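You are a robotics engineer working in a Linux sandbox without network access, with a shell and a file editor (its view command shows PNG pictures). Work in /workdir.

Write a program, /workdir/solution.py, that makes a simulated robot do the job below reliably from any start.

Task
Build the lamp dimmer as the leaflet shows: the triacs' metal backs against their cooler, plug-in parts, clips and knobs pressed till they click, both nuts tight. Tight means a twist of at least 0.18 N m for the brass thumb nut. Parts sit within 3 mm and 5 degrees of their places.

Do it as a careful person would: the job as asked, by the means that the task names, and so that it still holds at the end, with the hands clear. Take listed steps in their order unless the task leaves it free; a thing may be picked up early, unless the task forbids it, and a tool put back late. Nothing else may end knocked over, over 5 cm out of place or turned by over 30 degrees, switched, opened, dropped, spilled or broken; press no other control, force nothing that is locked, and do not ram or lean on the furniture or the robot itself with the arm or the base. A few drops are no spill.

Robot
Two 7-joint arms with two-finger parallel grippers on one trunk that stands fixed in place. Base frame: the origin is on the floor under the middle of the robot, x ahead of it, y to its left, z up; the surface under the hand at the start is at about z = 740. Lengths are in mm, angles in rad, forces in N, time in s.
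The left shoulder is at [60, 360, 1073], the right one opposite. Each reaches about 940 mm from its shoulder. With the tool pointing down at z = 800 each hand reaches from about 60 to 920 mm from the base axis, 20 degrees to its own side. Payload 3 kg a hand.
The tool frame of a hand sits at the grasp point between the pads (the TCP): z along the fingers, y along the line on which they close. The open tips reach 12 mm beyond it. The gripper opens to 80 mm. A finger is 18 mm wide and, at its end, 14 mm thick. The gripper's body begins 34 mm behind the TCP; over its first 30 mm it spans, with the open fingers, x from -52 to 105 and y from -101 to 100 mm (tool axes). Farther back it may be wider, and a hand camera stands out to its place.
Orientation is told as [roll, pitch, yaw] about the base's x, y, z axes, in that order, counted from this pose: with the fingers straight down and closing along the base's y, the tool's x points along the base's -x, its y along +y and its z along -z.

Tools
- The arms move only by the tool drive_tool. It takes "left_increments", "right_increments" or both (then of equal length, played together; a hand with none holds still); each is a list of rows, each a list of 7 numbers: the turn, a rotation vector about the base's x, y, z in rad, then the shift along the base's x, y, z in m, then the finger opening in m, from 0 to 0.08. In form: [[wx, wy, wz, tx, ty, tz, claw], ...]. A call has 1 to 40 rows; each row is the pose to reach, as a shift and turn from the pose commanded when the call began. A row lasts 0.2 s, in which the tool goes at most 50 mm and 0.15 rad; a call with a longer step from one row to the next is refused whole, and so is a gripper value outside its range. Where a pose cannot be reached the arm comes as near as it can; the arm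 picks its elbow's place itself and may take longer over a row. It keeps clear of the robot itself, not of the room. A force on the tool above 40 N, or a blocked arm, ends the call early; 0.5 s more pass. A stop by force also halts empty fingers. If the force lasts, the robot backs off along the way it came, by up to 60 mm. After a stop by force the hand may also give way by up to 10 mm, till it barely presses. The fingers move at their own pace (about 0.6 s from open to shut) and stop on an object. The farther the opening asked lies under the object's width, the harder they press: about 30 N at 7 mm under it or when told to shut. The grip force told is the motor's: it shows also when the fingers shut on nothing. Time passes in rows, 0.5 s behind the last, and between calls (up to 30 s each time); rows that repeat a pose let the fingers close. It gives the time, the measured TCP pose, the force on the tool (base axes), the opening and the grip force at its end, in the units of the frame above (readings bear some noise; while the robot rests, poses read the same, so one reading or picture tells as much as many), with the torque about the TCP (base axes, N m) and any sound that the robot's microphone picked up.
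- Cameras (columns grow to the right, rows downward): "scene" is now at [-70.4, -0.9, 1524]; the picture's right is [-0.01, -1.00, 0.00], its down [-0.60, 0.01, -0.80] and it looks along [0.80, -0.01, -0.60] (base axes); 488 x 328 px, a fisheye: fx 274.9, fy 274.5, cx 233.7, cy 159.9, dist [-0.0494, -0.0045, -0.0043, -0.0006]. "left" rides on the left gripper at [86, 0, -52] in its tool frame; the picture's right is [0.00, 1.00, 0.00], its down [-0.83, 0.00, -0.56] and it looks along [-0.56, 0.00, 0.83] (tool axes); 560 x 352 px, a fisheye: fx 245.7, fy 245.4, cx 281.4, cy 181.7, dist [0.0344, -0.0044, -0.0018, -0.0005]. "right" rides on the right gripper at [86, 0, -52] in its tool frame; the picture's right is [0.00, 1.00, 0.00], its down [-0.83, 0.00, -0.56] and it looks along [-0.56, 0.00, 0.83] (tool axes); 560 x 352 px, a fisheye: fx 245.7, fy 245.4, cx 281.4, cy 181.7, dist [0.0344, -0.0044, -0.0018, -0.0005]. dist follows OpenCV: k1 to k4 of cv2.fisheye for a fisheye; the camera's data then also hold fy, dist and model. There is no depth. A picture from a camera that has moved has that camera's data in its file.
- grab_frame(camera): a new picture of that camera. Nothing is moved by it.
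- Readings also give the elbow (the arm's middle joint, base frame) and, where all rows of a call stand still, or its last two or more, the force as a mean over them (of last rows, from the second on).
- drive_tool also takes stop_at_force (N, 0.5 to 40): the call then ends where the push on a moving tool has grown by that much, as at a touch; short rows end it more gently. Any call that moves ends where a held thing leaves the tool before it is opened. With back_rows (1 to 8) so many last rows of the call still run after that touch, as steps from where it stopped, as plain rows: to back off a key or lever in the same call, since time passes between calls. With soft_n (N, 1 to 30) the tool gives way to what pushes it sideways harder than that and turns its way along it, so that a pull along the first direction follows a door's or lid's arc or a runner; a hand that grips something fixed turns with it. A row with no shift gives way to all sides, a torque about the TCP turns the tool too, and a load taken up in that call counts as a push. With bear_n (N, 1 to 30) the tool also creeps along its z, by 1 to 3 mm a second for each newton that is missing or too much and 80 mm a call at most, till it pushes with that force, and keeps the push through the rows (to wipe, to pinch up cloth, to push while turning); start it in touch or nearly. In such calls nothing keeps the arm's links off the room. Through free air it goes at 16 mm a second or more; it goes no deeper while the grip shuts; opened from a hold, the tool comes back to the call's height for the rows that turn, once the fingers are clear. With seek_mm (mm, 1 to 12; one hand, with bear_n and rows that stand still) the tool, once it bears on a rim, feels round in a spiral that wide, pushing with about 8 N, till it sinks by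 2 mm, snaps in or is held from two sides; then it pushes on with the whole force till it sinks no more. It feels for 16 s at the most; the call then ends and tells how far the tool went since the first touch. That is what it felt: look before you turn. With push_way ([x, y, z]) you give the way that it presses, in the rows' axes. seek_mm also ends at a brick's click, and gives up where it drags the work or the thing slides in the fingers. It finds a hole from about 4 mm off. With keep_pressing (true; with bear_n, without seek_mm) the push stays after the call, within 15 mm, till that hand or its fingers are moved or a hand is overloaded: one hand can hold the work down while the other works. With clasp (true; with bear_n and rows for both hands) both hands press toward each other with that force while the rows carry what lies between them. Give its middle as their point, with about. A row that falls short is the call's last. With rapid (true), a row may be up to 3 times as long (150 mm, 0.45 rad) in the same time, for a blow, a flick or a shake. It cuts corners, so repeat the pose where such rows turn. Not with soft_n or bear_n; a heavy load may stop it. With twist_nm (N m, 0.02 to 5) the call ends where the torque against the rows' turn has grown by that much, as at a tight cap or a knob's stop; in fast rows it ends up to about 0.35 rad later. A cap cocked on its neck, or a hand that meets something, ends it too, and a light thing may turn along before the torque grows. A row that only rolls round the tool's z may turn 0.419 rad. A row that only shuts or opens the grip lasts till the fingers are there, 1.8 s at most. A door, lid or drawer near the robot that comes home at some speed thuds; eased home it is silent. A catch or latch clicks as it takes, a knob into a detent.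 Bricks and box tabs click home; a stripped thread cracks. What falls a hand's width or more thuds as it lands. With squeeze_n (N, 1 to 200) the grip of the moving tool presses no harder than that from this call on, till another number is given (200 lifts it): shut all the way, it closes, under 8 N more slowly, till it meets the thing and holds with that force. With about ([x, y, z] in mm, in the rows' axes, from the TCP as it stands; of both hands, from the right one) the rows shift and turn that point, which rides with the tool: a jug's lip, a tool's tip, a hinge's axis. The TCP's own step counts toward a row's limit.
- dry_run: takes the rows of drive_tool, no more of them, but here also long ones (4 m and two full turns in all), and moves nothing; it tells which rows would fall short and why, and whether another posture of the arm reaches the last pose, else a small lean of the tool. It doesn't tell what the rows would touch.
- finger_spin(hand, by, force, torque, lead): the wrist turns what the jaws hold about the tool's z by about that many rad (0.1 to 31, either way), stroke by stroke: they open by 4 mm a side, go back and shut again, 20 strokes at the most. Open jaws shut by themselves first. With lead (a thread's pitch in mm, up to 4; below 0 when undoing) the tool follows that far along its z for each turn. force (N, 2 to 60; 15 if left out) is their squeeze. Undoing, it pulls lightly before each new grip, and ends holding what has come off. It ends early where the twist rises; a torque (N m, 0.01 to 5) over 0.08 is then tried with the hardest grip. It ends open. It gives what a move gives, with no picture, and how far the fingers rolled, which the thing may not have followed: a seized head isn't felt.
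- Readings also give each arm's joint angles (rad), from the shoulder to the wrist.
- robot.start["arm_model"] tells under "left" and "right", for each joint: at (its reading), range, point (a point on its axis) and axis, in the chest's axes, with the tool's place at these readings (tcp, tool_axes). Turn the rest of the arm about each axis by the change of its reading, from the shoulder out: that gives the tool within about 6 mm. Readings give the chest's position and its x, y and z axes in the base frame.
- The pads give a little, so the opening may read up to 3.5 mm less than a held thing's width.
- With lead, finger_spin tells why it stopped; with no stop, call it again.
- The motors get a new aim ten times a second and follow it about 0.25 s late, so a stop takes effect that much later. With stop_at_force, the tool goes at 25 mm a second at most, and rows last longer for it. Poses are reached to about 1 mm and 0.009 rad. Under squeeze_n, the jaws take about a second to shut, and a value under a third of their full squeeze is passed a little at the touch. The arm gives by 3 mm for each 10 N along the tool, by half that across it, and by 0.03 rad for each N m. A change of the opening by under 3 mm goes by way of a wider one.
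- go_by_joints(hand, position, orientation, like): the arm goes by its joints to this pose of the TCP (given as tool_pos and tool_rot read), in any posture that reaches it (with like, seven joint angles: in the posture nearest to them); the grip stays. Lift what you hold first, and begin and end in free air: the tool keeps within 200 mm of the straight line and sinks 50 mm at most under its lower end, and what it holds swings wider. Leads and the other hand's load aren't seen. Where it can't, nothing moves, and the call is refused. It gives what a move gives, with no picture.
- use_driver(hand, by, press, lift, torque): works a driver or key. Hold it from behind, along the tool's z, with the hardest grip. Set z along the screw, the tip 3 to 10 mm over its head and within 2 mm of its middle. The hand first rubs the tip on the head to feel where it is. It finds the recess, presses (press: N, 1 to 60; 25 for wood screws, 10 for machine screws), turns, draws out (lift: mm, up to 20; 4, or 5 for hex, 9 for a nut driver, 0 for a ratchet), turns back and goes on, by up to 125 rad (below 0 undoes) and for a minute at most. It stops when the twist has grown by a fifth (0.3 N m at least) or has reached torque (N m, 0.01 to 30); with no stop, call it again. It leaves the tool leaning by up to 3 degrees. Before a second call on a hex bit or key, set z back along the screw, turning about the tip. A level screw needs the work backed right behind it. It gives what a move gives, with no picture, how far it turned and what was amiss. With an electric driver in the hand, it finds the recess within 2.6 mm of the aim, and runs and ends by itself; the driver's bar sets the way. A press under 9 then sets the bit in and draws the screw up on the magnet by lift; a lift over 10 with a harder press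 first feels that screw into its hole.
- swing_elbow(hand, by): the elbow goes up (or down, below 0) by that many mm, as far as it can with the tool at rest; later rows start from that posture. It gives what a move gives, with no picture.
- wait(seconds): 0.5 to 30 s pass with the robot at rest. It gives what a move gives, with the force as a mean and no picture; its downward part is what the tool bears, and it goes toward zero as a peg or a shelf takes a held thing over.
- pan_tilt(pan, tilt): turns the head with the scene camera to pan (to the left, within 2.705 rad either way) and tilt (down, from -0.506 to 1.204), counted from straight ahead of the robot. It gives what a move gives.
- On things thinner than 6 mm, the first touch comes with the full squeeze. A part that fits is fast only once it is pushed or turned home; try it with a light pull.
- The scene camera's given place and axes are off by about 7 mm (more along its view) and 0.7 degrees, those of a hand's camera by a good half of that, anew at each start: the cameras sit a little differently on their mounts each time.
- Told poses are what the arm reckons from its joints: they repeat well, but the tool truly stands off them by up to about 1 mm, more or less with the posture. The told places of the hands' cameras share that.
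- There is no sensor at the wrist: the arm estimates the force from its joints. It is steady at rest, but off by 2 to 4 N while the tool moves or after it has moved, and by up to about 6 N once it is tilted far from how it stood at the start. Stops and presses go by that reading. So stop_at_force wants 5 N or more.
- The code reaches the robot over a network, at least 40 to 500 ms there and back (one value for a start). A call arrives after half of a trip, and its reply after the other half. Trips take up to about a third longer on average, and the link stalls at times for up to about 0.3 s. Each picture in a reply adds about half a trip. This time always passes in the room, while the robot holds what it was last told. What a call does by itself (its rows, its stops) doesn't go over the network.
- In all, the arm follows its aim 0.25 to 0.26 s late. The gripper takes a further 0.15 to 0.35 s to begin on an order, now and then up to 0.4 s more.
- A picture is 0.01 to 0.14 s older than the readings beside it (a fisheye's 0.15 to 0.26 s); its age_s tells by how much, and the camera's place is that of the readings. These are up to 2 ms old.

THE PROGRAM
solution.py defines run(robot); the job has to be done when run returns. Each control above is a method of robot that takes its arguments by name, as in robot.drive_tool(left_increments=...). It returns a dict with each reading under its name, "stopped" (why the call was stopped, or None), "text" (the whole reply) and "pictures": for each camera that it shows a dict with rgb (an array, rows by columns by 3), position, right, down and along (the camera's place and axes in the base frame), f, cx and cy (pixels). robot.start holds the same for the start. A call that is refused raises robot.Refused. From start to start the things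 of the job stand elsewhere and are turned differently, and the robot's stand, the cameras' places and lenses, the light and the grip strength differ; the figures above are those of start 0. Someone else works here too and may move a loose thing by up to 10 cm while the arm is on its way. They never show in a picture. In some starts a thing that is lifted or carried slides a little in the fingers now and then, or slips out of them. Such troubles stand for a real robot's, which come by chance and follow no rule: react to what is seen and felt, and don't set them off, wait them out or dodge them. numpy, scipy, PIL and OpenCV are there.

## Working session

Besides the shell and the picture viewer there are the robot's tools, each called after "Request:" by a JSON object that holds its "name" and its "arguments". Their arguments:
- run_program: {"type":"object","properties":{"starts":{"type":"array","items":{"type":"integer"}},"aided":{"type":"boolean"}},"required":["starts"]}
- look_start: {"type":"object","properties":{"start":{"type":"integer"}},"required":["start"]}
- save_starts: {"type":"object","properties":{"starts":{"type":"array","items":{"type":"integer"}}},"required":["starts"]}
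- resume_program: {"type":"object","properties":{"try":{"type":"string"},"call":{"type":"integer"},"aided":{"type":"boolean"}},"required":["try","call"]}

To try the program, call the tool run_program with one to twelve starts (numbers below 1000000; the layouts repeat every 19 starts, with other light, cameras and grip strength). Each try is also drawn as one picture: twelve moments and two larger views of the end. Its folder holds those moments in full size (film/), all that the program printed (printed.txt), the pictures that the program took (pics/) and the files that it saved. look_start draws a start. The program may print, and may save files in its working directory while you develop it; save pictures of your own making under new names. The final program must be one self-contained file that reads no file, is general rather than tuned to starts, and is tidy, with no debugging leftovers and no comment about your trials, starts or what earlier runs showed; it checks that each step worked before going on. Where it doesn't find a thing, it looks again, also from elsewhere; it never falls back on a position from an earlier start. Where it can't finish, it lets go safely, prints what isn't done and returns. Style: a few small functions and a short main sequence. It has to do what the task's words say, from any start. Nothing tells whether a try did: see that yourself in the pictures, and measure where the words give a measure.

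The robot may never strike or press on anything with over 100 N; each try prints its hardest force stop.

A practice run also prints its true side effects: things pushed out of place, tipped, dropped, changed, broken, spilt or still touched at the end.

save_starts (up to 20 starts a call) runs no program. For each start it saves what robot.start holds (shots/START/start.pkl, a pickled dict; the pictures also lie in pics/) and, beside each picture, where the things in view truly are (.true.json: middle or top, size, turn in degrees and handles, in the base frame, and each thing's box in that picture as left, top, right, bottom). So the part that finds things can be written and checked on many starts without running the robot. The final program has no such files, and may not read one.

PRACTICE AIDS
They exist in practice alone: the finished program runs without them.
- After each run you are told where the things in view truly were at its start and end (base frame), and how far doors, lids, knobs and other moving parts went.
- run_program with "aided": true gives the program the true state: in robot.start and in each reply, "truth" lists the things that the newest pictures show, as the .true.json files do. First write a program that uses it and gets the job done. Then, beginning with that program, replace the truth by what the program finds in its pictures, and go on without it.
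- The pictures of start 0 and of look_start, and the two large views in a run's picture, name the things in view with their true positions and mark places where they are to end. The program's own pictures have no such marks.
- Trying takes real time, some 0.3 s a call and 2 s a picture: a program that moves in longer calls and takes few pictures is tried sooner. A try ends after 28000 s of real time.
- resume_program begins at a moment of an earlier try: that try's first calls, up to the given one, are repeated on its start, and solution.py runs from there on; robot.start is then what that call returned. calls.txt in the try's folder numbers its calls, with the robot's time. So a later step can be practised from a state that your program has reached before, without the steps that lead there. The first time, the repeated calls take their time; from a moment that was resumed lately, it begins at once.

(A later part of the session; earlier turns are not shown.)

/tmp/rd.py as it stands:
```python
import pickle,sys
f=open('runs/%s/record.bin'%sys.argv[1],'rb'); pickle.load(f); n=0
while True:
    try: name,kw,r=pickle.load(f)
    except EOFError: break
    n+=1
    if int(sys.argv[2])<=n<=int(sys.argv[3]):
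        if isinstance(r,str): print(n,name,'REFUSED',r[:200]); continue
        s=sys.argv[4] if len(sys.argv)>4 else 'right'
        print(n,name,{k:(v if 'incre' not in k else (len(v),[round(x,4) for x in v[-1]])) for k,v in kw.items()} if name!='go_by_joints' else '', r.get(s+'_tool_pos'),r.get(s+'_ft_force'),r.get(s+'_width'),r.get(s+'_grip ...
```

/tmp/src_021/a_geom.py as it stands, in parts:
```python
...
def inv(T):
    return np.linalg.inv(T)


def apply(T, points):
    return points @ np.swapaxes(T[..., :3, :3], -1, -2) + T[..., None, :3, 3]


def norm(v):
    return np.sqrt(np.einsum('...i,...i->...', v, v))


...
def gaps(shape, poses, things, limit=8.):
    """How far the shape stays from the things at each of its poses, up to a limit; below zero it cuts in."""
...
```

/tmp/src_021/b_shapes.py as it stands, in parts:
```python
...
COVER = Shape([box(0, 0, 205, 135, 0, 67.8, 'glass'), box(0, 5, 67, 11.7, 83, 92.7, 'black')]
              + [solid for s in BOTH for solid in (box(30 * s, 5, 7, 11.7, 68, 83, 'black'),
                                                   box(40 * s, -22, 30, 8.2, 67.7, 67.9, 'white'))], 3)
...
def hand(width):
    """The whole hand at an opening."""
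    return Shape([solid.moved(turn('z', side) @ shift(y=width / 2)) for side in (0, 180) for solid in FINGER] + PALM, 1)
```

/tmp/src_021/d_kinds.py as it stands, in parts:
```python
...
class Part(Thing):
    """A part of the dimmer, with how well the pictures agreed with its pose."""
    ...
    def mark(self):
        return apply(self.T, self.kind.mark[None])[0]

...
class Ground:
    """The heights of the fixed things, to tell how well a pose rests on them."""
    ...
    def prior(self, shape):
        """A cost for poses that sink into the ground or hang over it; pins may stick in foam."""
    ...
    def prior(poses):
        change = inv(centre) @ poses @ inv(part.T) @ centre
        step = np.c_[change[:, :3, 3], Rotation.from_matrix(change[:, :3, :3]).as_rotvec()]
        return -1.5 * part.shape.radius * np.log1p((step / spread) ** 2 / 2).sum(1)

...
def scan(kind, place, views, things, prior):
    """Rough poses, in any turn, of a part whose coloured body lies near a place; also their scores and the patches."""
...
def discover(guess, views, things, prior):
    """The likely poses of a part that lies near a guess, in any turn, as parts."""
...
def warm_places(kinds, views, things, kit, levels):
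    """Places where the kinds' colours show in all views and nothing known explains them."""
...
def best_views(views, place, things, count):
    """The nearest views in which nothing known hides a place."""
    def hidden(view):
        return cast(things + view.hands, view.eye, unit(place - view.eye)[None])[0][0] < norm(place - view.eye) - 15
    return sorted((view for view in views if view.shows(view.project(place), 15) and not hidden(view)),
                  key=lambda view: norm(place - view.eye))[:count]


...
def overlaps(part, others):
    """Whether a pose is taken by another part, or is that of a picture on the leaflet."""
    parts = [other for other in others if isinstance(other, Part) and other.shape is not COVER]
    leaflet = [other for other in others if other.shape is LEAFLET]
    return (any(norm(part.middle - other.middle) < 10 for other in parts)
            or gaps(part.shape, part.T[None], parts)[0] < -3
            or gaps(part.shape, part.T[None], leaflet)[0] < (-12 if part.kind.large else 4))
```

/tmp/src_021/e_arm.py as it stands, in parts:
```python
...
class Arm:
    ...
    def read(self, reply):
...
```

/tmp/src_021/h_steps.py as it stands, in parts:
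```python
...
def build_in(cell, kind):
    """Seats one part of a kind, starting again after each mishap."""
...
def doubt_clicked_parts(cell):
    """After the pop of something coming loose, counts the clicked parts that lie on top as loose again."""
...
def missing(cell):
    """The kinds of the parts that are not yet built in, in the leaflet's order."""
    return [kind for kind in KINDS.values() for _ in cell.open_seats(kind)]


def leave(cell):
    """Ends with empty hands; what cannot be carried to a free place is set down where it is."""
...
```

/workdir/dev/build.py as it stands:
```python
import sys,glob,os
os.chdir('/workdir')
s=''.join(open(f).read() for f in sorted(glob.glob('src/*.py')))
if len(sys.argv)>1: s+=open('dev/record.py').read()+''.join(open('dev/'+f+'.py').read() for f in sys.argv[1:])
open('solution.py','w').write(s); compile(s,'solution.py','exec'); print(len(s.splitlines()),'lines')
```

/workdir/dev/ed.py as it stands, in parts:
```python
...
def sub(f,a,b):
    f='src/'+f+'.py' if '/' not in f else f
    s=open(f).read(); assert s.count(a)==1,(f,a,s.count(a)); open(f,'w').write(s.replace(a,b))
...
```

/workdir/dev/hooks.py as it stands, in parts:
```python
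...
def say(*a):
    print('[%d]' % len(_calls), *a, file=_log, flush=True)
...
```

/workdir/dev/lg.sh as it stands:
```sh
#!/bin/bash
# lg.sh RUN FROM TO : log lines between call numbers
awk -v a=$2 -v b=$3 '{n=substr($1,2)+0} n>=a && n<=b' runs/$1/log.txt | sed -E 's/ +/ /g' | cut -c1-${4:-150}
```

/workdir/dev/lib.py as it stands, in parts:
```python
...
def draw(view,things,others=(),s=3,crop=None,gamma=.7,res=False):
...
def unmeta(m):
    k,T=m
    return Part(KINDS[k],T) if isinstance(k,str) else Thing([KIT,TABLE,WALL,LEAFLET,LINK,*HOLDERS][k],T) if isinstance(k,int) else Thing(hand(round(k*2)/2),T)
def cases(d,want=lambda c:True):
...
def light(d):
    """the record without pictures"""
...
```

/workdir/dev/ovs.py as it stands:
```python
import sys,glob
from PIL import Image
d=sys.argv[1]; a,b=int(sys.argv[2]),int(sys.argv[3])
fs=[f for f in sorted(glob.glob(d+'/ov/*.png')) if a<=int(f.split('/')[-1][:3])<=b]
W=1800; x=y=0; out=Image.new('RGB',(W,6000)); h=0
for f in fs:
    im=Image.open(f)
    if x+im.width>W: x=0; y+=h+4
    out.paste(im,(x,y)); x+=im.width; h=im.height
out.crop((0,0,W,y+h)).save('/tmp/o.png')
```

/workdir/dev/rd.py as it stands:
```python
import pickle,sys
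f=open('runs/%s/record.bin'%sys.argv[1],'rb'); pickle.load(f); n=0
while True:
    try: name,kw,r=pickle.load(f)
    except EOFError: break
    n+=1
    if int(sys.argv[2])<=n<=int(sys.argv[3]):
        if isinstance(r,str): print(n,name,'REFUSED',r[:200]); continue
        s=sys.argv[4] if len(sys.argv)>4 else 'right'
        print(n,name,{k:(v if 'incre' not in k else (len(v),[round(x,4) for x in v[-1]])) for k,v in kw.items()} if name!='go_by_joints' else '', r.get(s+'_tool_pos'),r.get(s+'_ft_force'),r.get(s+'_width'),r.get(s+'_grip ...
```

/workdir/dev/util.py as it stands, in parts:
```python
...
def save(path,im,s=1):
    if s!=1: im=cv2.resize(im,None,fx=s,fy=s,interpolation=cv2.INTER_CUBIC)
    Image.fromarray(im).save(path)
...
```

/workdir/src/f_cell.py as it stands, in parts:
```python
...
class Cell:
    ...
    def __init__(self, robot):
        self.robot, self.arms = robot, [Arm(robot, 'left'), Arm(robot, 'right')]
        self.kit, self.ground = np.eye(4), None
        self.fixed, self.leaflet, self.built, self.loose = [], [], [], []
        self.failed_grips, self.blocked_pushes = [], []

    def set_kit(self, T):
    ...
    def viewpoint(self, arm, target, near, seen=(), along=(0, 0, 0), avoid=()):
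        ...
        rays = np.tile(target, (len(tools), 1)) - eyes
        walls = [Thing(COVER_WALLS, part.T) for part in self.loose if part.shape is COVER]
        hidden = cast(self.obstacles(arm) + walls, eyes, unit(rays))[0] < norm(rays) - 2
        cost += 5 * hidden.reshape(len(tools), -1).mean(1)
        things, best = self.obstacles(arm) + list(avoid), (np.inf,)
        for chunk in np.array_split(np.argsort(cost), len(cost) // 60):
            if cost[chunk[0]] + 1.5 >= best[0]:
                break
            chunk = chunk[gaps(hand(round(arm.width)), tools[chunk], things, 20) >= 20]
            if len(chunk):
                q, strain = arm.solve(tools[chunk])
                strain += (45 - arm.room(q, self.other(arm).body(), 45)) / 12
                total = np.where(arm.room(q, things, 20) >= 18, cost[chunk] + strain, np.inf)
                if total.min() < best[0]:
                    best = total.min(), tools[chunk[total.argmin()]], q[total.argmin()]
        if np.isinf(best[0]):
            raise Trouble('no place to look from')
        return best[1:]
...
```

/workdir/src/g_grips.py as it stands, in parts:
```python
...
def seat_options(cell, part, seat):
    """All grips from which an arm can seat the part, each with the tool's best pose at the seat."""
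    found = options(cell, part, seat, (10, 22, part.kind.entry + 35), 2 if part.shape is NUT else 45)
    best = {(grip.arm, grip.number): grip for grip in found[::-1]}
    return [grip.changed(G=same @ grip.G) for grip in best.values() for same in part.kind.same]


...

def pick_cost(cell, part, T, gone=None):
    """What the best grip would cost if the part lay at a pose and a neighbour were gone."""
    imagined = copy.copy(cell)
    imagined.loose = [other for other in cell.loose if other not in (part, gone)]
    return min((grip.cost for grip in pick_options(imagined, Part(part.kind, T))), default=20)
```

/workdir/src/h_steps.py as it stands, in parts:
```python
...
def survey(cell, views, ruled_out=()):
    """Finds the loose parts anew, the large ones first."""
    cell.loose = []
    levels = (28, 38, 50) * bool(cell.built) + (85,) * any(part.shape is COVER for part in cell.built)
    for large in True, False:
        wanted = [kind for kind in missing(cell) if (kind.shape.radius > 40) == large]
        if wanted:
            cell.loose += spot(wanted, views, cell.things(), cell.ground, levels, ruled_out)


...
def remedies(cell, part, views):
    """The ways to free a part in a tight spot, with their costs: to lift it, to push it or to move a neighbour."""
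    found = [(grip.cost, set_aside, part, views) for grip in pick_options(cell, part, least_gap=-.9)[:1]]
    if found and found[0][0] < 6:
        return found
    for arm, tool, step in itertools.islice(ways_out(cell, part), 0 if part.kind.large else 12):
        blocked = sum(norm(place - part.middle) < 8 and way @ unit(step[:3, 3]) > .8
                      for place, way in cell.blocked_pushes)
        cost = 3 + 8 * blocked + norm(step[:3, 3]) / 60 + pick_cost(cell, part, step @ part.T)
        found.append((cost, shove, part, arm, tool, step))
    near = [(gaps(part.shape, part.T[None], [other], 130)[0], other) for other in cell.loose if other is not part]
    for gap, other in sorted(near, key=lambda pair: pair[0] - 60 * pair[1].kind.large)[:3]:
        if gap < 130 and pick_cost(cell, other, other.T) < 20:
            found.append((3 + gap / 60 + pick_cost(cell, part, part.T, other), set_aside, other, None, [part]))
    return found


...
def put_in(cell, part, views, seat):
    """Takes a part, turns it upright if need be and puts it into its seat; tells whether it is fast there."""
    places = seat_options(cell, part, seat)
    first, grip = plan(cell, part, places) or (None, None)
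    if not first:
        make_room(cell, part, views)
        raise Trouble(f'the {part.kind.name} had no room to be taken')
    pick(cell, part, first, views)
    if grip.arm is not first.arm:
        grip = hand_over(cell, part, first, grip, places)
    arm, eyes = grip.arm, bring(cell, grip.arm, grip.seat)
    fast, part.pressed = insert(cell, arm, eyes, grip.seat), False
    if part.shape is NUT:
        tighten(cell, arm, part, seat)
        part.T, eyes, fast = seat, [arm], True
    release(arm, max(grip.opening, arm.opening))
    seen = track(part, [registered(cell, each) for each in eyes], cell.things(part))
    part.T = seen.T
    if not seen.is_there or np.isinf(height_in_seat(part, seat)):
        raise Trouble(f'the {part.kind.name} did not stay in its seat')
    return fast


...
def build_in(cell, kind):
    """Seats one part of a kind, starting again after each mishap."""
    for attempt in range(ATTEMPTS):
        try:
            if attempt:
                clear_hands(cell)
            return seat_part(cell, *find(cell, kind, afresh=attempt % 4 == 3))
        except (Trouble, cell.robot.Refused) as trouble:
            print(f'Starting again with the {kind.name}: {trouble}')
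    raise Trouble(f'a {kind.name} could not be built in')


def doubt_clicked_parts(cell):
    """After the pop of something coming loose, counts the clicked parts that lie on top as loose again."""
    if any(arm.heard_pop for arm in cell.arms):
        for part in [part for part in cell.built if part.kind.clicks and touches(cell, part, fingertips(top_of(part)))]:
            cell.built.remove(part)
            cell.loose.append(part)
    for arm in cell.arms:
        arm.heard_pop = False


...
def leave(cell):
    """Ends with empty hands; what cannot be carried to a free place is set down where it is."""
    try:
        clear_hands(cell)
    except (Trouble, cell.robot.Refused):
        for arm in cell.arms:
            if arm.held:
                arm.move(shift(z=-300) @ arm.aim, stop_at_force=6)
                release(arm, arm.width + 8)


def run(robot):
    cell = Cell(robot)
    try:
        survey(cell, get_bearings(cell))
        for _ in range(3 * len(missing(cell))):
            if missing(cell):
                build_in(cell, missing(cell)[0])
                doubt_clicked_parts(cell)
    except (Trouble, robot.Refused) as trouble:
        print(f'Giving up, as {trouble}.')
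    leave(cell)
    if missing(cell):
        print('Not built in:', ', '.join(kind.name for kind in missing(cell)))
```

```bash
cd /workdir; export OMP_NUM_THREADS=1 OPENBLAS_NUM_THREADS=1; cat > /tmp/t1.py <<'E'
exec(open('dev/lib.py').read())
cs=[c for c in cases('runs/021_start40',lambda c:c['what']=='survey' and c['n']>=90 and c['n']<=91)]
print(len(cs))
last=[unmeta(m) for m in cs[-1]['result'] if m[0]=='choke']
ch=last[0]; kit=cs[0]['kit']; G=Ground(kit); print(apply(inv(kit),ch.mark[None]))
ims=[]
for c in cs[:3]:
    things=c['things']
    W=list(warm_places([ch.kind],c['views'],things,kit,(28,38,50)))
    print('warm',[tuple(apply(inv(kit),p[None])[0].round().astype(int).tolist()) for k,p in W])
    near=best_views(c['views'],ch.mark,things,5)
    print(len(near),[round(norm(v.eye-ch.mark)) for v in near])
    poses,score,_=scan(ch.kind,ch.mark,near,things,G.prior(ch.shape)); print(score[:3])
    r=discover(Part(ch.kind,poses[0]),near,things,G.prior(ch.shape))[0]; print(r.score,r.colour_fit,r.edge_fit,r.is_there,norm(r.middle-ch.middle),overlaps(r,things), gaps(r.shape,r.T[None],[t for t in things if isinstance(t,Part)]))
    ims.append(np.hstack([draw(v,[ch],things,3,40) for v in near[:5]]))
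Image.fromarray(np.vstack([np.pad(i,((0,0),(0,1200-i.shape[1]),(0,0)))[:240] for i in ims])).save('/tmp/o.png')
E
python3 /tmp/t1.py
```

```text
33
[[28.9   6.7  76.99]]
warm [(-101, -158, -2), (277, -179, 8), (376, -110, 8), (-155, -167, 8), (34, 28, 50), (4, 7, 50), (43, -41, 38), (-53, -5, 50), (-38, -41, 38)]
5 [183, 198, 206, 221, 246]
[1062.03 1047.29 1007.98]
1084.2605083442086 2.056122871141711 0.5544393934066941 True 0.4898916040642028 False [0.47]
warm [(-101, -158, -2), (376, -110, 8), (274, -179, 8), (-155, -167, 8), (16, 16, 50), (52, 19, 50)]
5 [167, 193, 220, 234, 262]
[1199.46 1196.48 1188.98]
1124.3984357412573 2.0658705429933484 0.49621854904750096 True 0.5554517507775208 False [-0.39]
warm [(-101, -158, -2), (277, -179, 8), (-158, -164, 8), (373, -113, 8), (-38, -2, 17), (31, 22, 50), (-2, 1, 50)]
5 [184, 199, 200, 241, 294]
[1129.53 1082.71  969.01]
1063.632734496346 1.925076593554244 0.5505024118211554 True 0.19613949469414063 False [0.18]
```

```bash
cd /workdir; export OMP_NUM_THREADS=1 OPENBLAS_NUM_THREADS=1; dev/lg.sh 021_start38 607 625 170; dev/lg.sh 021_start38 819 836 170; python3 dev/rd.py 021_start38 614 618 right | cut -c1-230;  python3 dev/rd.py 021_start38 828 832 left | cut -c1-230; ls runs/021_start38/ov | grep "^07[4-6]\|^09[4-6]"; python3 dev/ovs.py runs/021_start38 74 76; cp /tmp/o.png /tmp/o1.png;  python3 dev/ovs.py runs/021_start38 94 96; python3 -c "
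from PIL import Image
a,b=Image.open('/tmp/o1.png'),Image.open('/tmp/o.png'); c=Image.new('RGB',(max(a.width,b.width),a.height+b.height)); c.paste(a,(0,0)); c.paste(b,(0,a.height)); c.save('/tmp/o.png')"
```

```text
[607] 74 study choke 2.6/0.44 [1660] true [-0.3, -0.3, 1.0] tilt 56/59
[607] NO PLAN
[607] remedies 8.9:choke 23.1:[-7, -4] 23.1:[-8, 1] 23.1:[-8, -1] 23.1:[0, 8] 23.2:[-15, -3]
[610] 75 grasp choke 2.0/0.58 moved 0.6 mm 0.8 deg true [-0.1, 0.3, 0.8] tilt 56/58
[612] 76 grasp choke 2.4/0.48 moved 1.1 mm 2.9 deg true [0.1, 0.2, 0.1] tilt 56/56
[617] grasp w 24.8 of 25 F [-1. 2. 2.] g 28
[618] -- put_down
[623] push 6 N went 12.6 of 33.0 off [-128.2 -50.7 -21.6] F [-0. -3. -2.] w 24.6 stop 
[625] TROUBLE the choke had no room to be taken
[625] -- clear_hands
[819] 94 study choke 2.9/0.49 [1869] true [0.2, -0.6, 1.1] tilt 98/100
[819] NO PLAN
[819] remedies 14.4:choke 23.1:[8, -1] 23.1:[8, 1] 23.1:[5, 6] 23.1:[-7, 4] 23.1:[-8, -1]
[823] 95 grasp choke 1.6/0.53 moved 1.3 mm 3.7 deg true [-0.0, 0.2, 2.0] tilt 98/97
[825] 96 grasp choke 1.5/0.48 moved 0.5 mm 0.3 deg true [-0.1, -0.4, 0.8] tilt 98/100
[831] grasp w 27.3 of 28 F [3. 8. 8.] g 28
[832] -- put_down
614 drive_tool {'right_increments': (2, [0.0055, -0.0036, -0.0001, -0.0002, 0.0002, -0.0003, 0.029])} [725.3, -32.1, 799.7] [-0.5, -0.7, -2.0] 29.2 0.5 None 
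615 drive_tool {'right_increments': (2, [-0.0048, 0.0049, 0.001, -0.0004, -0.0004, -0.0004, 0.029])} [724.7, -32.1, 798.8] [-0.4, 1.4, 1.7] 29.2 0.7 None 
616 drive_tool {'right_increments': (2, [-0.0043, -0.0036, -0.0004, 0.0002, -0.0004, 0.0005, 0.029])} [724.6, -33.2, 798.8] [-1.3, 1.7, 0.0] 29.2 0.7 None 
617 drive_tool {'right_increments': (1, [0.0, 0.0, 0.0, 0.0, 0.0, 0.0, 0.0]), 'squeeze_n': 30} [725.1, -33.1, 799.7] [-0.9, 1.6, 2.2] 24.8 27.8 None 
618 drive_tool {'right_increments': (6, [0.0, 0.0, 0.0, 0.0, 0.0, 0.075, 0.0])} [724.5, -33.6, 873.9] [-1.1, 0.7, -1.1] 24.8 27.8 None 
828 drive_tool {'left_increments': (2, [-0.0046, 0.0053, -0.0046, -0.0013, -0.0008, -0.0015, 0.037])} [710.6, 62.5, 792.8] [2.0, 6.7, 9.3] 37.0 0.3 None 
829 drive_tool {'left_increments': (2, [0.0003, 0.0042, -0.0002, -0.0012, -0.0009, -0.0013, 0.037])} [710.2, 62.3, 792.6] [3.2, 7.8, 10.4] 37.0 0.5 None 
830 drive_tool {'left_increments': (2, [0.0, 0.0, 0.0, 0.0002, 0.0002, 0.0007, 0.037])} [710.0, 62.1, 792.8] [3.7, 7.8, 8.9] 37.0 1.1 None 
831 drive_tool {'left_increments': (1, [0.0, 0.0, 0.0, 0.0, 0.0, 0.0, 0.0]), 'squeeze_n': 30} [709.7, 61.8, 792.3] [3.3, 7.7, 8.0] 27.3 27.8 None 
832 drive_tool {'left_increments': (6, [0.0, 0.0, 0.0, 0.0, 0.0, 0.075, 0.0])} [705.8, 59.0, 861.6] [-0.5, 0.3, -0.9] 27.3 27.0 None 
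074_study_choke.png
075_grasp_choke.png
076_grasp_choke.png
094_study_choke.png
095_grasp_choke.png
096_grasp_choke.png
```

View /tmp/o.png

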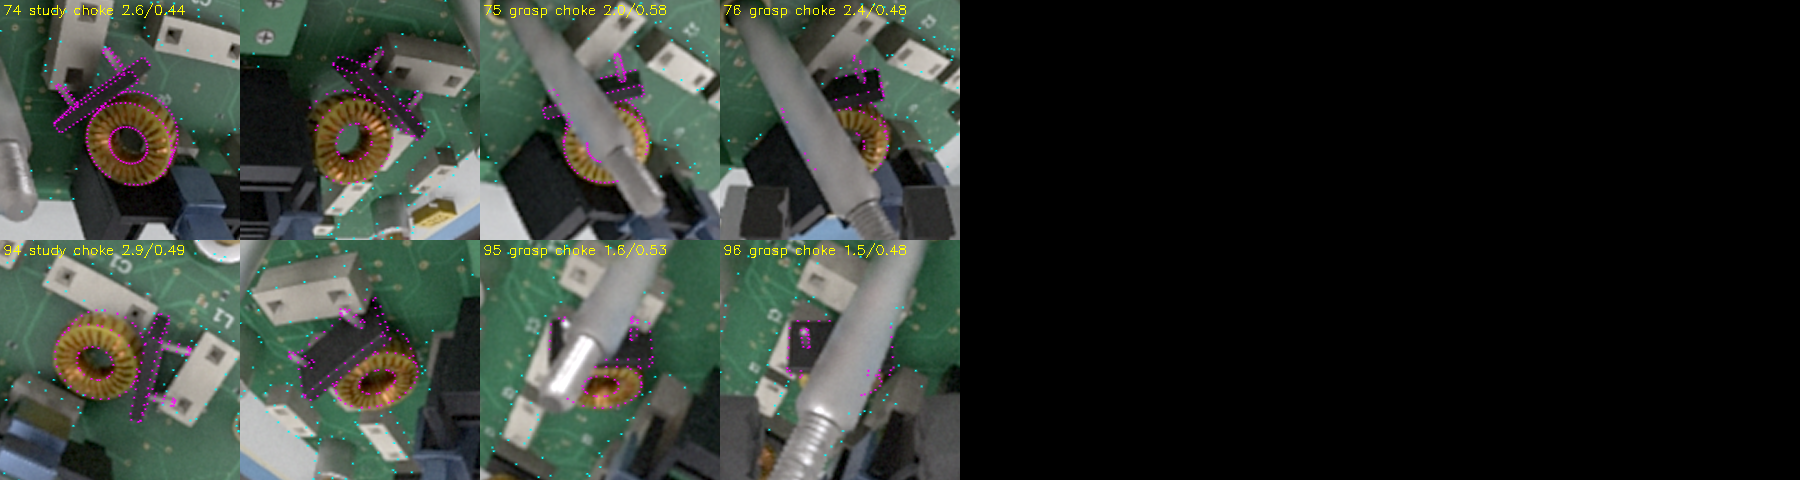

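```bash
cd /workdir; cat dev/ed.py; cat dev/mkresume.py; cat > /tmp/e.py <<'E'
exec(open('dev/ed.py').read())
sub('f_cell','''            chunk = chunk[gaps(hand(round(arm.width)), tools[chunk], things, 20) >= 20]
''','''            chunk = chunk[np.minimum(*(gaps(hand(width), tools[chunk], things, 20) for width in (0, 80))) >= 20]
''')
sub('f_cell','''        self.failed_grips, self.blocked_pushes = [], []
''','''        self.failed_grips, self.blocked_pushes, self.rummaged = [], [], False
        self.mishaps = Trouble, ValueError, robot.Refused
''')
sub('h_steps','''    levels = (28, 38, 50) * bool(cell.built) + (85,) * any(part.shape is COVER for part in cell.built)
''','''    levels = (28, 38, 50, 66, 84) if cell.built else ()
''')
sub('h_steps','''    near = [(gaps(part.shape, part.T[None], [other], 130)[0], other) for other in cell.loose if other is not part]
''','''    others = [other for other in cell.loose if other is not part] * (pick_cost(cell, part, part.T, *cell.loose) < 20)
    near = [(gaps(part.shape, part.T[None], [other], 130)[0], other) for other in others]
''')
sub('g_grips','''def pick_cost(cell, part, T, gone=None):
    """What the best grip would cost if the part lay at a pose and a neighbour were gone."""
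    imagined = copy.copy(cell)
    imagined.loose = [other for other in cell.loose if other not in (part, gone)]
''','''def pick_cost(cell, part, T, *gone):
    """What the best grip would cost if the part lay at a pose and some neighbours were gone."""
    imagined = copy.copy(cell)
    imagined.loose = [other for other in cell.loose if other not in (part, *gone)]
''')
sub('h_steps','''    places = seat_options(cell, part, seat)
    first, grip = plan''','''    cell.rummaged |= gaps(part.shape, part.T[None], cell.built)[0] < 3
    places = seat_options(cell, part, seat)
    first, grip = plan''')
sub('h_steps','''    """After the pop of something coming loose, counts the clicked parts that lie on top as loose again."""
    if any(arm.heard_pop for arm in cell.arms):
''','''    """Counts the clicked parts on top as loose again, after a pop or after a part was taken from among them."""
    if cell.rummaged or any(arm.heard_pop for arm in cell.arms):
''')
sub('h_steps','''    for arm in cell.arms:
        arm.heard_pop = False
''','''    cell.rummaged = cell.arms[0].heard_pop = cell.arms[1].heard_pop = False
''')
sub('h_steps','''        except (Trouble, cell.robot.Refused) as trouble:''','''        except cell.mishaps as trouble:''')
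sub('h_steps','''    except (Trouble, cell.robot.Refused):
''','''    except cell.mishaps:
''')
sub('h_steps','''    except (Trouble, robot.Refused) as trouble:''','''    except cell.mishaps as trouble:''')
E
python3 /tmp/e.py; grep -n "rummaged\|mishaps" src/*.py; sed -n 120,160p dev/hooks.py
```

```text
import os; os.chdir('/workdir')
def sub(f,a,b):
    f='src/'+f+'.py' if '/' not in f else f
    s=open(f).read(); assert s.count(a)==1,(f,a,s.count(a)); open(f,'w').write(s.replace(a,b))
def between(f,a,b,new):
    f='src/'+f+'.py' if '/' not in f else f
    s=open(f).read(); i=s.index(a); j=s.index(b,i) if b else len(s); open(f,'w').write(s[:i]+new+s[j:])
# mkresume.py RUN STATE BODYFILE : solution.py that restores a saved state and runs body(cell)
import sys,pickle,base64,subprocess,zlib
run,n,body=sys.argv[1:4]
start=pickle.load(open('/workdir/runs/%s/record.bin'%run,'rb')); S=pickle.load(open('/workdir/runs/%s/state_%02d.pkl'%(run,int(n)),'rb'))
keep={k:start[k] for k in('arm_model','chest position','chest axes')}
keep['pictures']={s:{k:start['pictures'][s][k] for k in('position','right','down','along')} for s in('left','right')}
subprocess.run(['python3','/workdir/dev/build.py','hooks'])
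s=open('/workdir/solution.py').read()+'\n'+open(body).read()+'''
def _resume(robot):
    import pickle,base64
    keep,S=pickle.loads(base64.b64decode(%r)); robot.start={**robot.start,**keep}
    cell=Cell(robot); cell.set_kit(S['kit']); cell.leaflet=[Thing(LEAFLET,S['leaflet'])]; cell.ground=Ground(cell.kit)
    for name,T,b in S['parts']: (cell.built if b else cell.loose).append(Part(KINDS[name],T))
    for a,(m,w,q,T,aim,width,op) in zip(cell.arms,S['arms']): a.mount,a.white,a.q,a.T,a.aim,a.width,a.opening=m,w,q,T,aim,width,op
    globals()['_seat']=np.eye(4); body(cell)
run=recorded(_resume)
'''%base64.b64encode(pickle.dumps((keep,S)))
open('/workdir/solution.py','w').write(s); print('call',S['call'],'calls.txt:',[l for l in open('/workdir/runs/%s/calls.txt'%run) if l.startswith('%d '%S['call'])], 'lines',len(open('/workdir/runs/%s/calls.txt'%run).readlines()))
f=open('/workdir/runs/%s/record.bin'%run,'rb'); pickle.load(f); print('RESUME AT',sum(not isinstance(pickle.load(f)[2],str) for _ in range(S['call'])))
src/f_cell.py:12:        self.failed_grips, self.blocked_pushes, self.rummaged = [], [], False
src/f_cell.py:13:        self.mishaps = Trouble, ValueError, robot.Refused
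src/h_steps.py:340:    cell.rummaged |= gaps(part.shape, part.T[None], cell.built)[0] < 3
src/h_steps.py:425:        except cell.mishaps as trouble:
src/h_steps.py:432:    if cell.rummaged or any(arm.heard_pop for arm in cell.arms):
src/h_steps.py:436:    cell.rummaged = cell.arms[0].heard_pop = cell.arms[1].heard_pop = False
src/h_steps.py:448:    except cell.mishaps:
src/h_steps.py:463:    except cell.mishaps as trouble:
    def read(self, reply):
        r = read0(self, reply)
        if _calls and _calls[-1][0] == 'finger_spin': say('    spin', (self.T - _seat)[:3, 3].round(1), 'tilt %.1f' % tilt(self.T), self.width, r[self.side + '_wrist_torque'], r['stopped'], r['text'].split('head pan')[1].splitlines()[1:])
        elif r.get('heard') and r['heard'] != 'snap': say('    HEARD', r['heard'])
        return r
    Arm.read = read
    def init(self, *a):
        Exception.__init__(self, *a); say('TROUBLE', *a)
    Trouble.__init__ = init
_hook()
run = recorded(run)
```

```bash
cd /workdir; cat > /tmp/body.py <<'E'
def body(cell):
    cell.rummaged=True; doubt_clicked_parts(cell); say([k.name for k in missing(cell)])
    while missing(cell)[0].name!='fuse':
        build_in(cell,missing(cell)[0]); doubt_clicked_parts(cell)
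    leave(cell)
E
python3 dev/mkresume.py 021_start38 8 /tmp/body.py
```

```text
2163 lines
call 932 calls.txt: ['932 1975.9 s grab_frame\n'] lines 1450
RESUME AT 926
```

Request:
{"name": "resume_program", "arguments": {"try": "021_start38", "call": 926, "aided": true}}

```text
start 38: the program ran to its end; ended at 2561 s after 274 calls; force stops 2, the hardest at 40 N; side effects: none; picture: runs/022_start38/film.png
truly, at the start (base frame, mm): dimmer board middle [826.0, -248.0, 795.0], turned -62.0 degrees; triac cooler middle [663.0, -258.0, 760.0], turned 5.0 degrees; dimmer cover middle [842.0, 322.0, 794.0], turned 176.0 degrees; power triac middle [590.0, -145.0, 766.0], turned -90.0 degrees; power triac middle [590.0, -190.0, 766.0], turned -90.0 degrees; spring clip middle [625.0, -113.0, 761.0], turned 64.0 degrees; spring clip middle [672.0, -184.0, 761.0], turned -136.0 degrees; ring choke middle [810.0, -66.0, 755.0], turned -47.0 degrees; ring choke middle [558.0, 356.0, 755.0], turned -94.0 degrees; mains capacitor middle [566.0, 306.0, 753.0], turned 152.0 degrees; mains capacitor middle [597.0, 107.0, 753.0], turned -104.0 degrees; plug-in fuse middle [604.0, 380.0, 753.0], turned -115.0 degrees; brass thumb nut middle [566.0, -258.0, 755.0], turned -106.0 degrees; brass thumb nut middle [574.0, -375.0, 749.0], turned 111.0 degrees; dimmer knob middle [653.0, 175.0, 756.0], turned -90.0 degrees; dimmer knob middle [621.0, 260.0, 756.0], turned -13.0 degrees
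truly, at the end (base frame, mm): dimmer board middle [706.0, 15.0, 805.0], turned -90.0 degrees; triac cooler middle [748.0, 15.0, 784.0], turned -90.0 degrees; dimmer cover middle [842.0, 322.0, 794.0], turned 176.0 degrees; power triac middle [732.0, -7.0, 789.0], turned -89.0 degrees; power triac middle [732.0, 37.0, 789.0], turned -91.0 degrees; spring clip middle [734.0, -7.0, 805.0], turned 91.0 degrees; spring clip middle [734.0, 37.0, 805.0], turned -91.0 degrees; ring choke middle [702.0, -43.0, 790.0], turned -90.0 degrees; ring choke middle [702.0, 73.0, 790.0], turned -90.0 degrees; mains capacitor middle [566.0, 306.0, 753.0], turned 152.0 degrees; mains capacitor middle [597.0, 107.0, 753.0], turned -104.0 degrees; plug-in fuse middle [605.0, 380.0, 753.0], turned -115.0 degrees; brass thumb nut middle [566.0, -258.0, 755.0], turned -105.0 degrees; brass thumb nut middle [574.0, -375.0, 749.0], turned 111.0 degrees; dimmer knob middle [653.0, 175.0, 756.0], turned -90.0 degrees; dimmer knob middle [621.0, 260.0, 756.0], turned -13.0 degrees
Starting again with the choke: the choke had no room to be taken
Starting again with the choke: the choke had no room to be taken
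cpu 80 s, 229 MB
```

```bash
cd /workdir; cut -c1-170 runs/022_start38/log.txt; grep -n "stopped" runs/022_start38/calls.txt | head; python3 - <<'E'
exec(open('dev/lib.py').read())
s,L=light('runs/022_start38')
for i,(n,k,r) in enumerate(L):
    if not isinstance(r,str) and r.get('stopped'): print(i+1,n,r['stopped'][:150])
E
```

```text
[0] ['clip', 'clip', 'choke', 'choke', 'fuse', 'capacitor', 'capacitor', 'cover', 'nut', 'nut', 'knob', 'knob']
[0] CLIP [ t=0 ]
[5]    1 study clip 2.8/0.61 [815] true [-0.0, 0.4, -0.6] tilt 0/1
[5]   -- press_home
[9]     push 15 N went 10.6 of 16.0  F [-4. -1.  9.] w 0.0  
[10]     push 28 N went 0.1 of 12.0  F [-10.  -4.  26.] w 0.0  
[11] CLIP [ t=1996 ]
[16]    2 study clip 1.7/0.51 [313] true [0.1, -1.0, -1.0] tilt 0/2
[16]   -- press_home
[20]     push 15 N went 11.0 of 16.0  F [-4.  1. 10.] w 0.0  
[21]     push 28 N went 0.3 of 12.0  F [-15.   6.  30.] w 0.0  
[22] CHOKE [ t=2023 ]
[27]    3 study choke -1.8/0.13 [-966, -979, -1291] true [1.0, 83.8, -20.1] tilt 65/167
[30]    4 study choke -3.1/0.23 [-756, -857] true [4.0, 118.2, 16.2] tilt 65/10
[64] SURVEY cove(-307,137) chok(47,-112) capa(-91,-107) nut(389,-130) nut(273,-137) capa(-291,-138) chok(-40,9) knob(-244,-83) fuse(-364,-100) knob(-159,-51)
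[69]    5 study choke 2.5/0.39 [1546] true [-0.2, -0.4, -0.2] tilt 65/68
[71]    6 study choke 2.5/0.39 [1621] true [-0.4, -0.3, 0.3] tilt 65/66
[73]    7 study choke 2.5/0.41 [1563] true [-0.3, -0.3, 0.3] tilt 65/65
[76]    8 study choke 2.4/0.42 [1344] true [-0.2, -0.3, 0.2] tilt 65/65
[76]   NO PLAN
[76]   remedies 23.1:[-7, 4] 23.1:[-8, 1] 23.1:[-5, 6] 23.1:[7, -4] 23.1:[8, -1] 23.1:[-3, 8]
[83]   shove left [-13.   8.   0.] h 44.6 tilt 0 went 12
[83] TROUBLE the choke had no room to be taken
[83]   -- clear_hands
[90]    9 study choke 2.9/0.56 [1853] true [-0.1, 0.4, 0.8] tilt 82/84
[90]   NO PLAN
[90]   remedies 4.9:choke
[94]    10 grasp choke 3.2/0.61 moved 0.5 mm 1.5 deg true [-0.0, 0.2, 0.4] tilt 82/82
[96]    11 grasp choke 3.1/0.54 moved 0.5 mm 1.8 deg true [0.0, -0.1, 0.5] tilt 82/82
[101]   grasp w 24.6 of 25 F [-0.  1. -0.] g 28
[102]   -- put_down
[107]     push 6 N went 13.5 of 33.0 off [-136.8  -34.3  -24.1] F [-1.  1. -1.] w 24.6 stop 
[109] TROUBLE the choke had no room to be taken
[109]   -- clear_hands
[117]    12 study choke 3.0/0.65 [2007] true [-0.1, 1.1, -0.5] tilt 93/95
[117]   plan 5.0+4.7 right w28/37 tilt 15 [-9.  0. -2.] -> left w25 place tilt 10 [ 2.  0. 28.]
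[121]    13 grasp choke 3.5/0.73 moved 2.2 mm 1.4 deg true [-1.4, 0.8, 1.2] tilt 93/94
[123]    14 grasp choke 3.2/0.75 moved 2.2 mm 1.2 deg true [-1.6, 0.6, 1.1] tilt 93/95
[128]   grasp w 27.3 of 28 F [-0.  2.  1.] g 28
[129]   -- hand_over
[135]    15 in_hand choke 2.4/0.54 moved 0.9 mm 1.2 deg true [-0.6, -0.5, -0.5] tilt 74/75
[137]    16 grasp choke 2.1/0.50 moved 1.0 mm 1.4 deg true [-0.8, -0.1, 0.1] tilt 74/73
[139]    17 grasp choke 2.5/0.58 moved 1.5 mm 1.1 deg true [-1.3, 1.3, 0.8] tilt 74/74
[144]   grasp w 24.0 of 25 F [ 3.  1. -2.] g 27
[151]    18 in_hand choke 2.8/0.55 moved 2.1 mm 2.7 deg true [0.2, 1.6, 2.3] tilt 1/1
[156]    19 in_hand choke 2.5/0.49 moved 1.9 mm 4.3 deg true [0.8, 0.8, 1.3] tilt 1/4
[161]    20 in_hand choke 2.4/0.47 moved 0.6 mm 3.4 deg true [1.4, 0.3, 0.9] tilt 3/3
[166]    21 in_hand choke 2.5/0.48 moved 0.3 mm 1.2 deg true [1.5, -0.3, 0.4] tilt 1/1
[170]     push 7 N went 7.6 of 14.7 off [-0.  -0.1  5.2] F [ 1. -1.  0.] w 24.0 stop 
[171]     push 15 N went 4.3 of 9.2 off [ 0.3 -0.4  0.8] F [ 1. -0.  7.] w 24.0  
[172]     push 28 N went 2.1 of 8.8 off [ 0.6 -0.6 -1.3] F [-6.  4. 17.] w 24.0  snap
[176]    22 put_in choke 2.8/0.53 moved 1.1 mm 0.4 deg true [1.2, 0.0, 0.6] tilt 1/1
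[176]   misfit [ 0.5 -0.2 -0.2] 0.6 -0.2412738172367881
[176] CLIP [ t=2359 ]
[181]    23 study clip 2.9/0.63 [777] true [-0.1, 0.4, -0.7] tilt 0/1
[181]   -- press_home
[185]     push 15 N went 10.7 of 16.0  F [-4. -1.  9.] w 0.0  
[186]     push 28 N went 0.2 of 12.0  F [-11.  -5.  28.] w 0.0  
[187] CLIP [ t=2392 ]
[192]    24 study clip 1.7/0.51 [299] true [-0.6, -0.7, -1.0] tilt 0/1
[192]   -- press_home
[196]     push 15 N went 11.5 of 16.0  F [-4.  3. 10.] w 0.0  
[197]     push 28 N went -0.1 of 12.0  F [-15.   9.  30.] w 0.0  
[198] CHOKE [ t=2419 ]
[203]    25 study choke 2.5/0.50 [1379] true [-0.3, 0.5, 0.1] tilt 1/1
[203]   -- press_home
[208]     push 15 N went 10.9 of 16.0  F [-5. -1. 10.] w 0.0  
[209]     push 28 N went 0.1 of 12.0  F [-13.  -4.  30.] w 0.0  
[210] CHOKE [ t=2443 ]
[216]    26 study choke 2.9/0.47 [2214] true [0.2, -0.6, 0.6] tilt 93/96
[216]   plan 4.9+4.5 right w28/37 tilt 14 [-9.  0. -2.] -> left w25 place tilt 10 [ 2. -0. 28.]
[220]    27 grasp choke 3.3/0.67 moved 0.9 mm 0.3 deg true [-0.2, 0.2, 0.3] tilt 93/96
[222]    28 grasp choke 2.8/0.69 moved 0.5 mm 0.4 deg true [-0.5, 0.1, 0.6] tilt 93/95
[227]   grasp w 27.3 of 28 F [-2.  1. -0.] g 27
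[228]   -- hand_over
[233]     refused right x g g dq 0.01
[236]    29 in_hand choke 2.7/0.55 moved 1.2 mm 1.3 deg true [0.1, 0.3, 0.5] tilt 29/30
[238]    30 grasp choke 3.1/0.51 moved 0.6 mm 1.3 deg true [0.1, 0.8, 0.0] tilt 29/29
[240]    31 grasp choke 2.7/0.49 moved 1.1 mm 2.1 deg true [-0.0, 1.6, -0.4] tilt 29/31
[245]   grasp w 24.0 of 25 F [-0.  2.  1.] g 28
[251]    32 in_hand choke 2.7/0.66 moved 0.5 mm 2.6 deg true [-0.3, 1.9, 1.4] tilt 1/3
[256]    33 in_hand choke 2.1/0.60 moved 2.1 mm 1.0 deg true [1.4, 0.6, -0.2] tilt 2/1
[261]    34 in_hand choke 2.1/0.54 moved 0.3 mm 0.1 deg true [1.4, -0.2, 0.2] tilt 3/0
[263]     push 7 N went 7.4 of 15.0 off [0.4 0.1 5.6] F [0. 1. 1.] w 24.0 stop 
[264]     push 15 N went 5.2 of 9.6 off [ 0.2 -0.5  0.4] F [-1.  1.  7.] w 24.0  snap
[268]    35 put_in choke 2.3/0.57 moved 0.8 mm 2.1 deg true [0.7, -0.2, 0.3] tilt 1/1
[268]   misfit [ 0.7 -0.3  0.1] 2.0 0.04915506778274903
[268]   -- clear_hands
107 drive_tool stopped in row 7 (left hand): the force on the tool changed by as much as was asked; the commanded pose now lies on the row's line, as far along as th
170 drive_tool stopped in row 5 (left hand): the force on the tool changed by as much as was asked; the commanded pose now lies on the row's line, as far along as th
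263 drive_tool stopped in row 4 (left hand): the force on the tool changed by as much as was asked; the commanded pose now lies on the row's line, as far along as th
```

```bash
cd /workdir; python3 dev/build.py hooks; rm -rf /tmp/src_023; cp -r src /tmp/src_023
df -h /workdir | tail -1
```

```text
2163 lines
/dev/vda        252G   15G   67G  18% /
```

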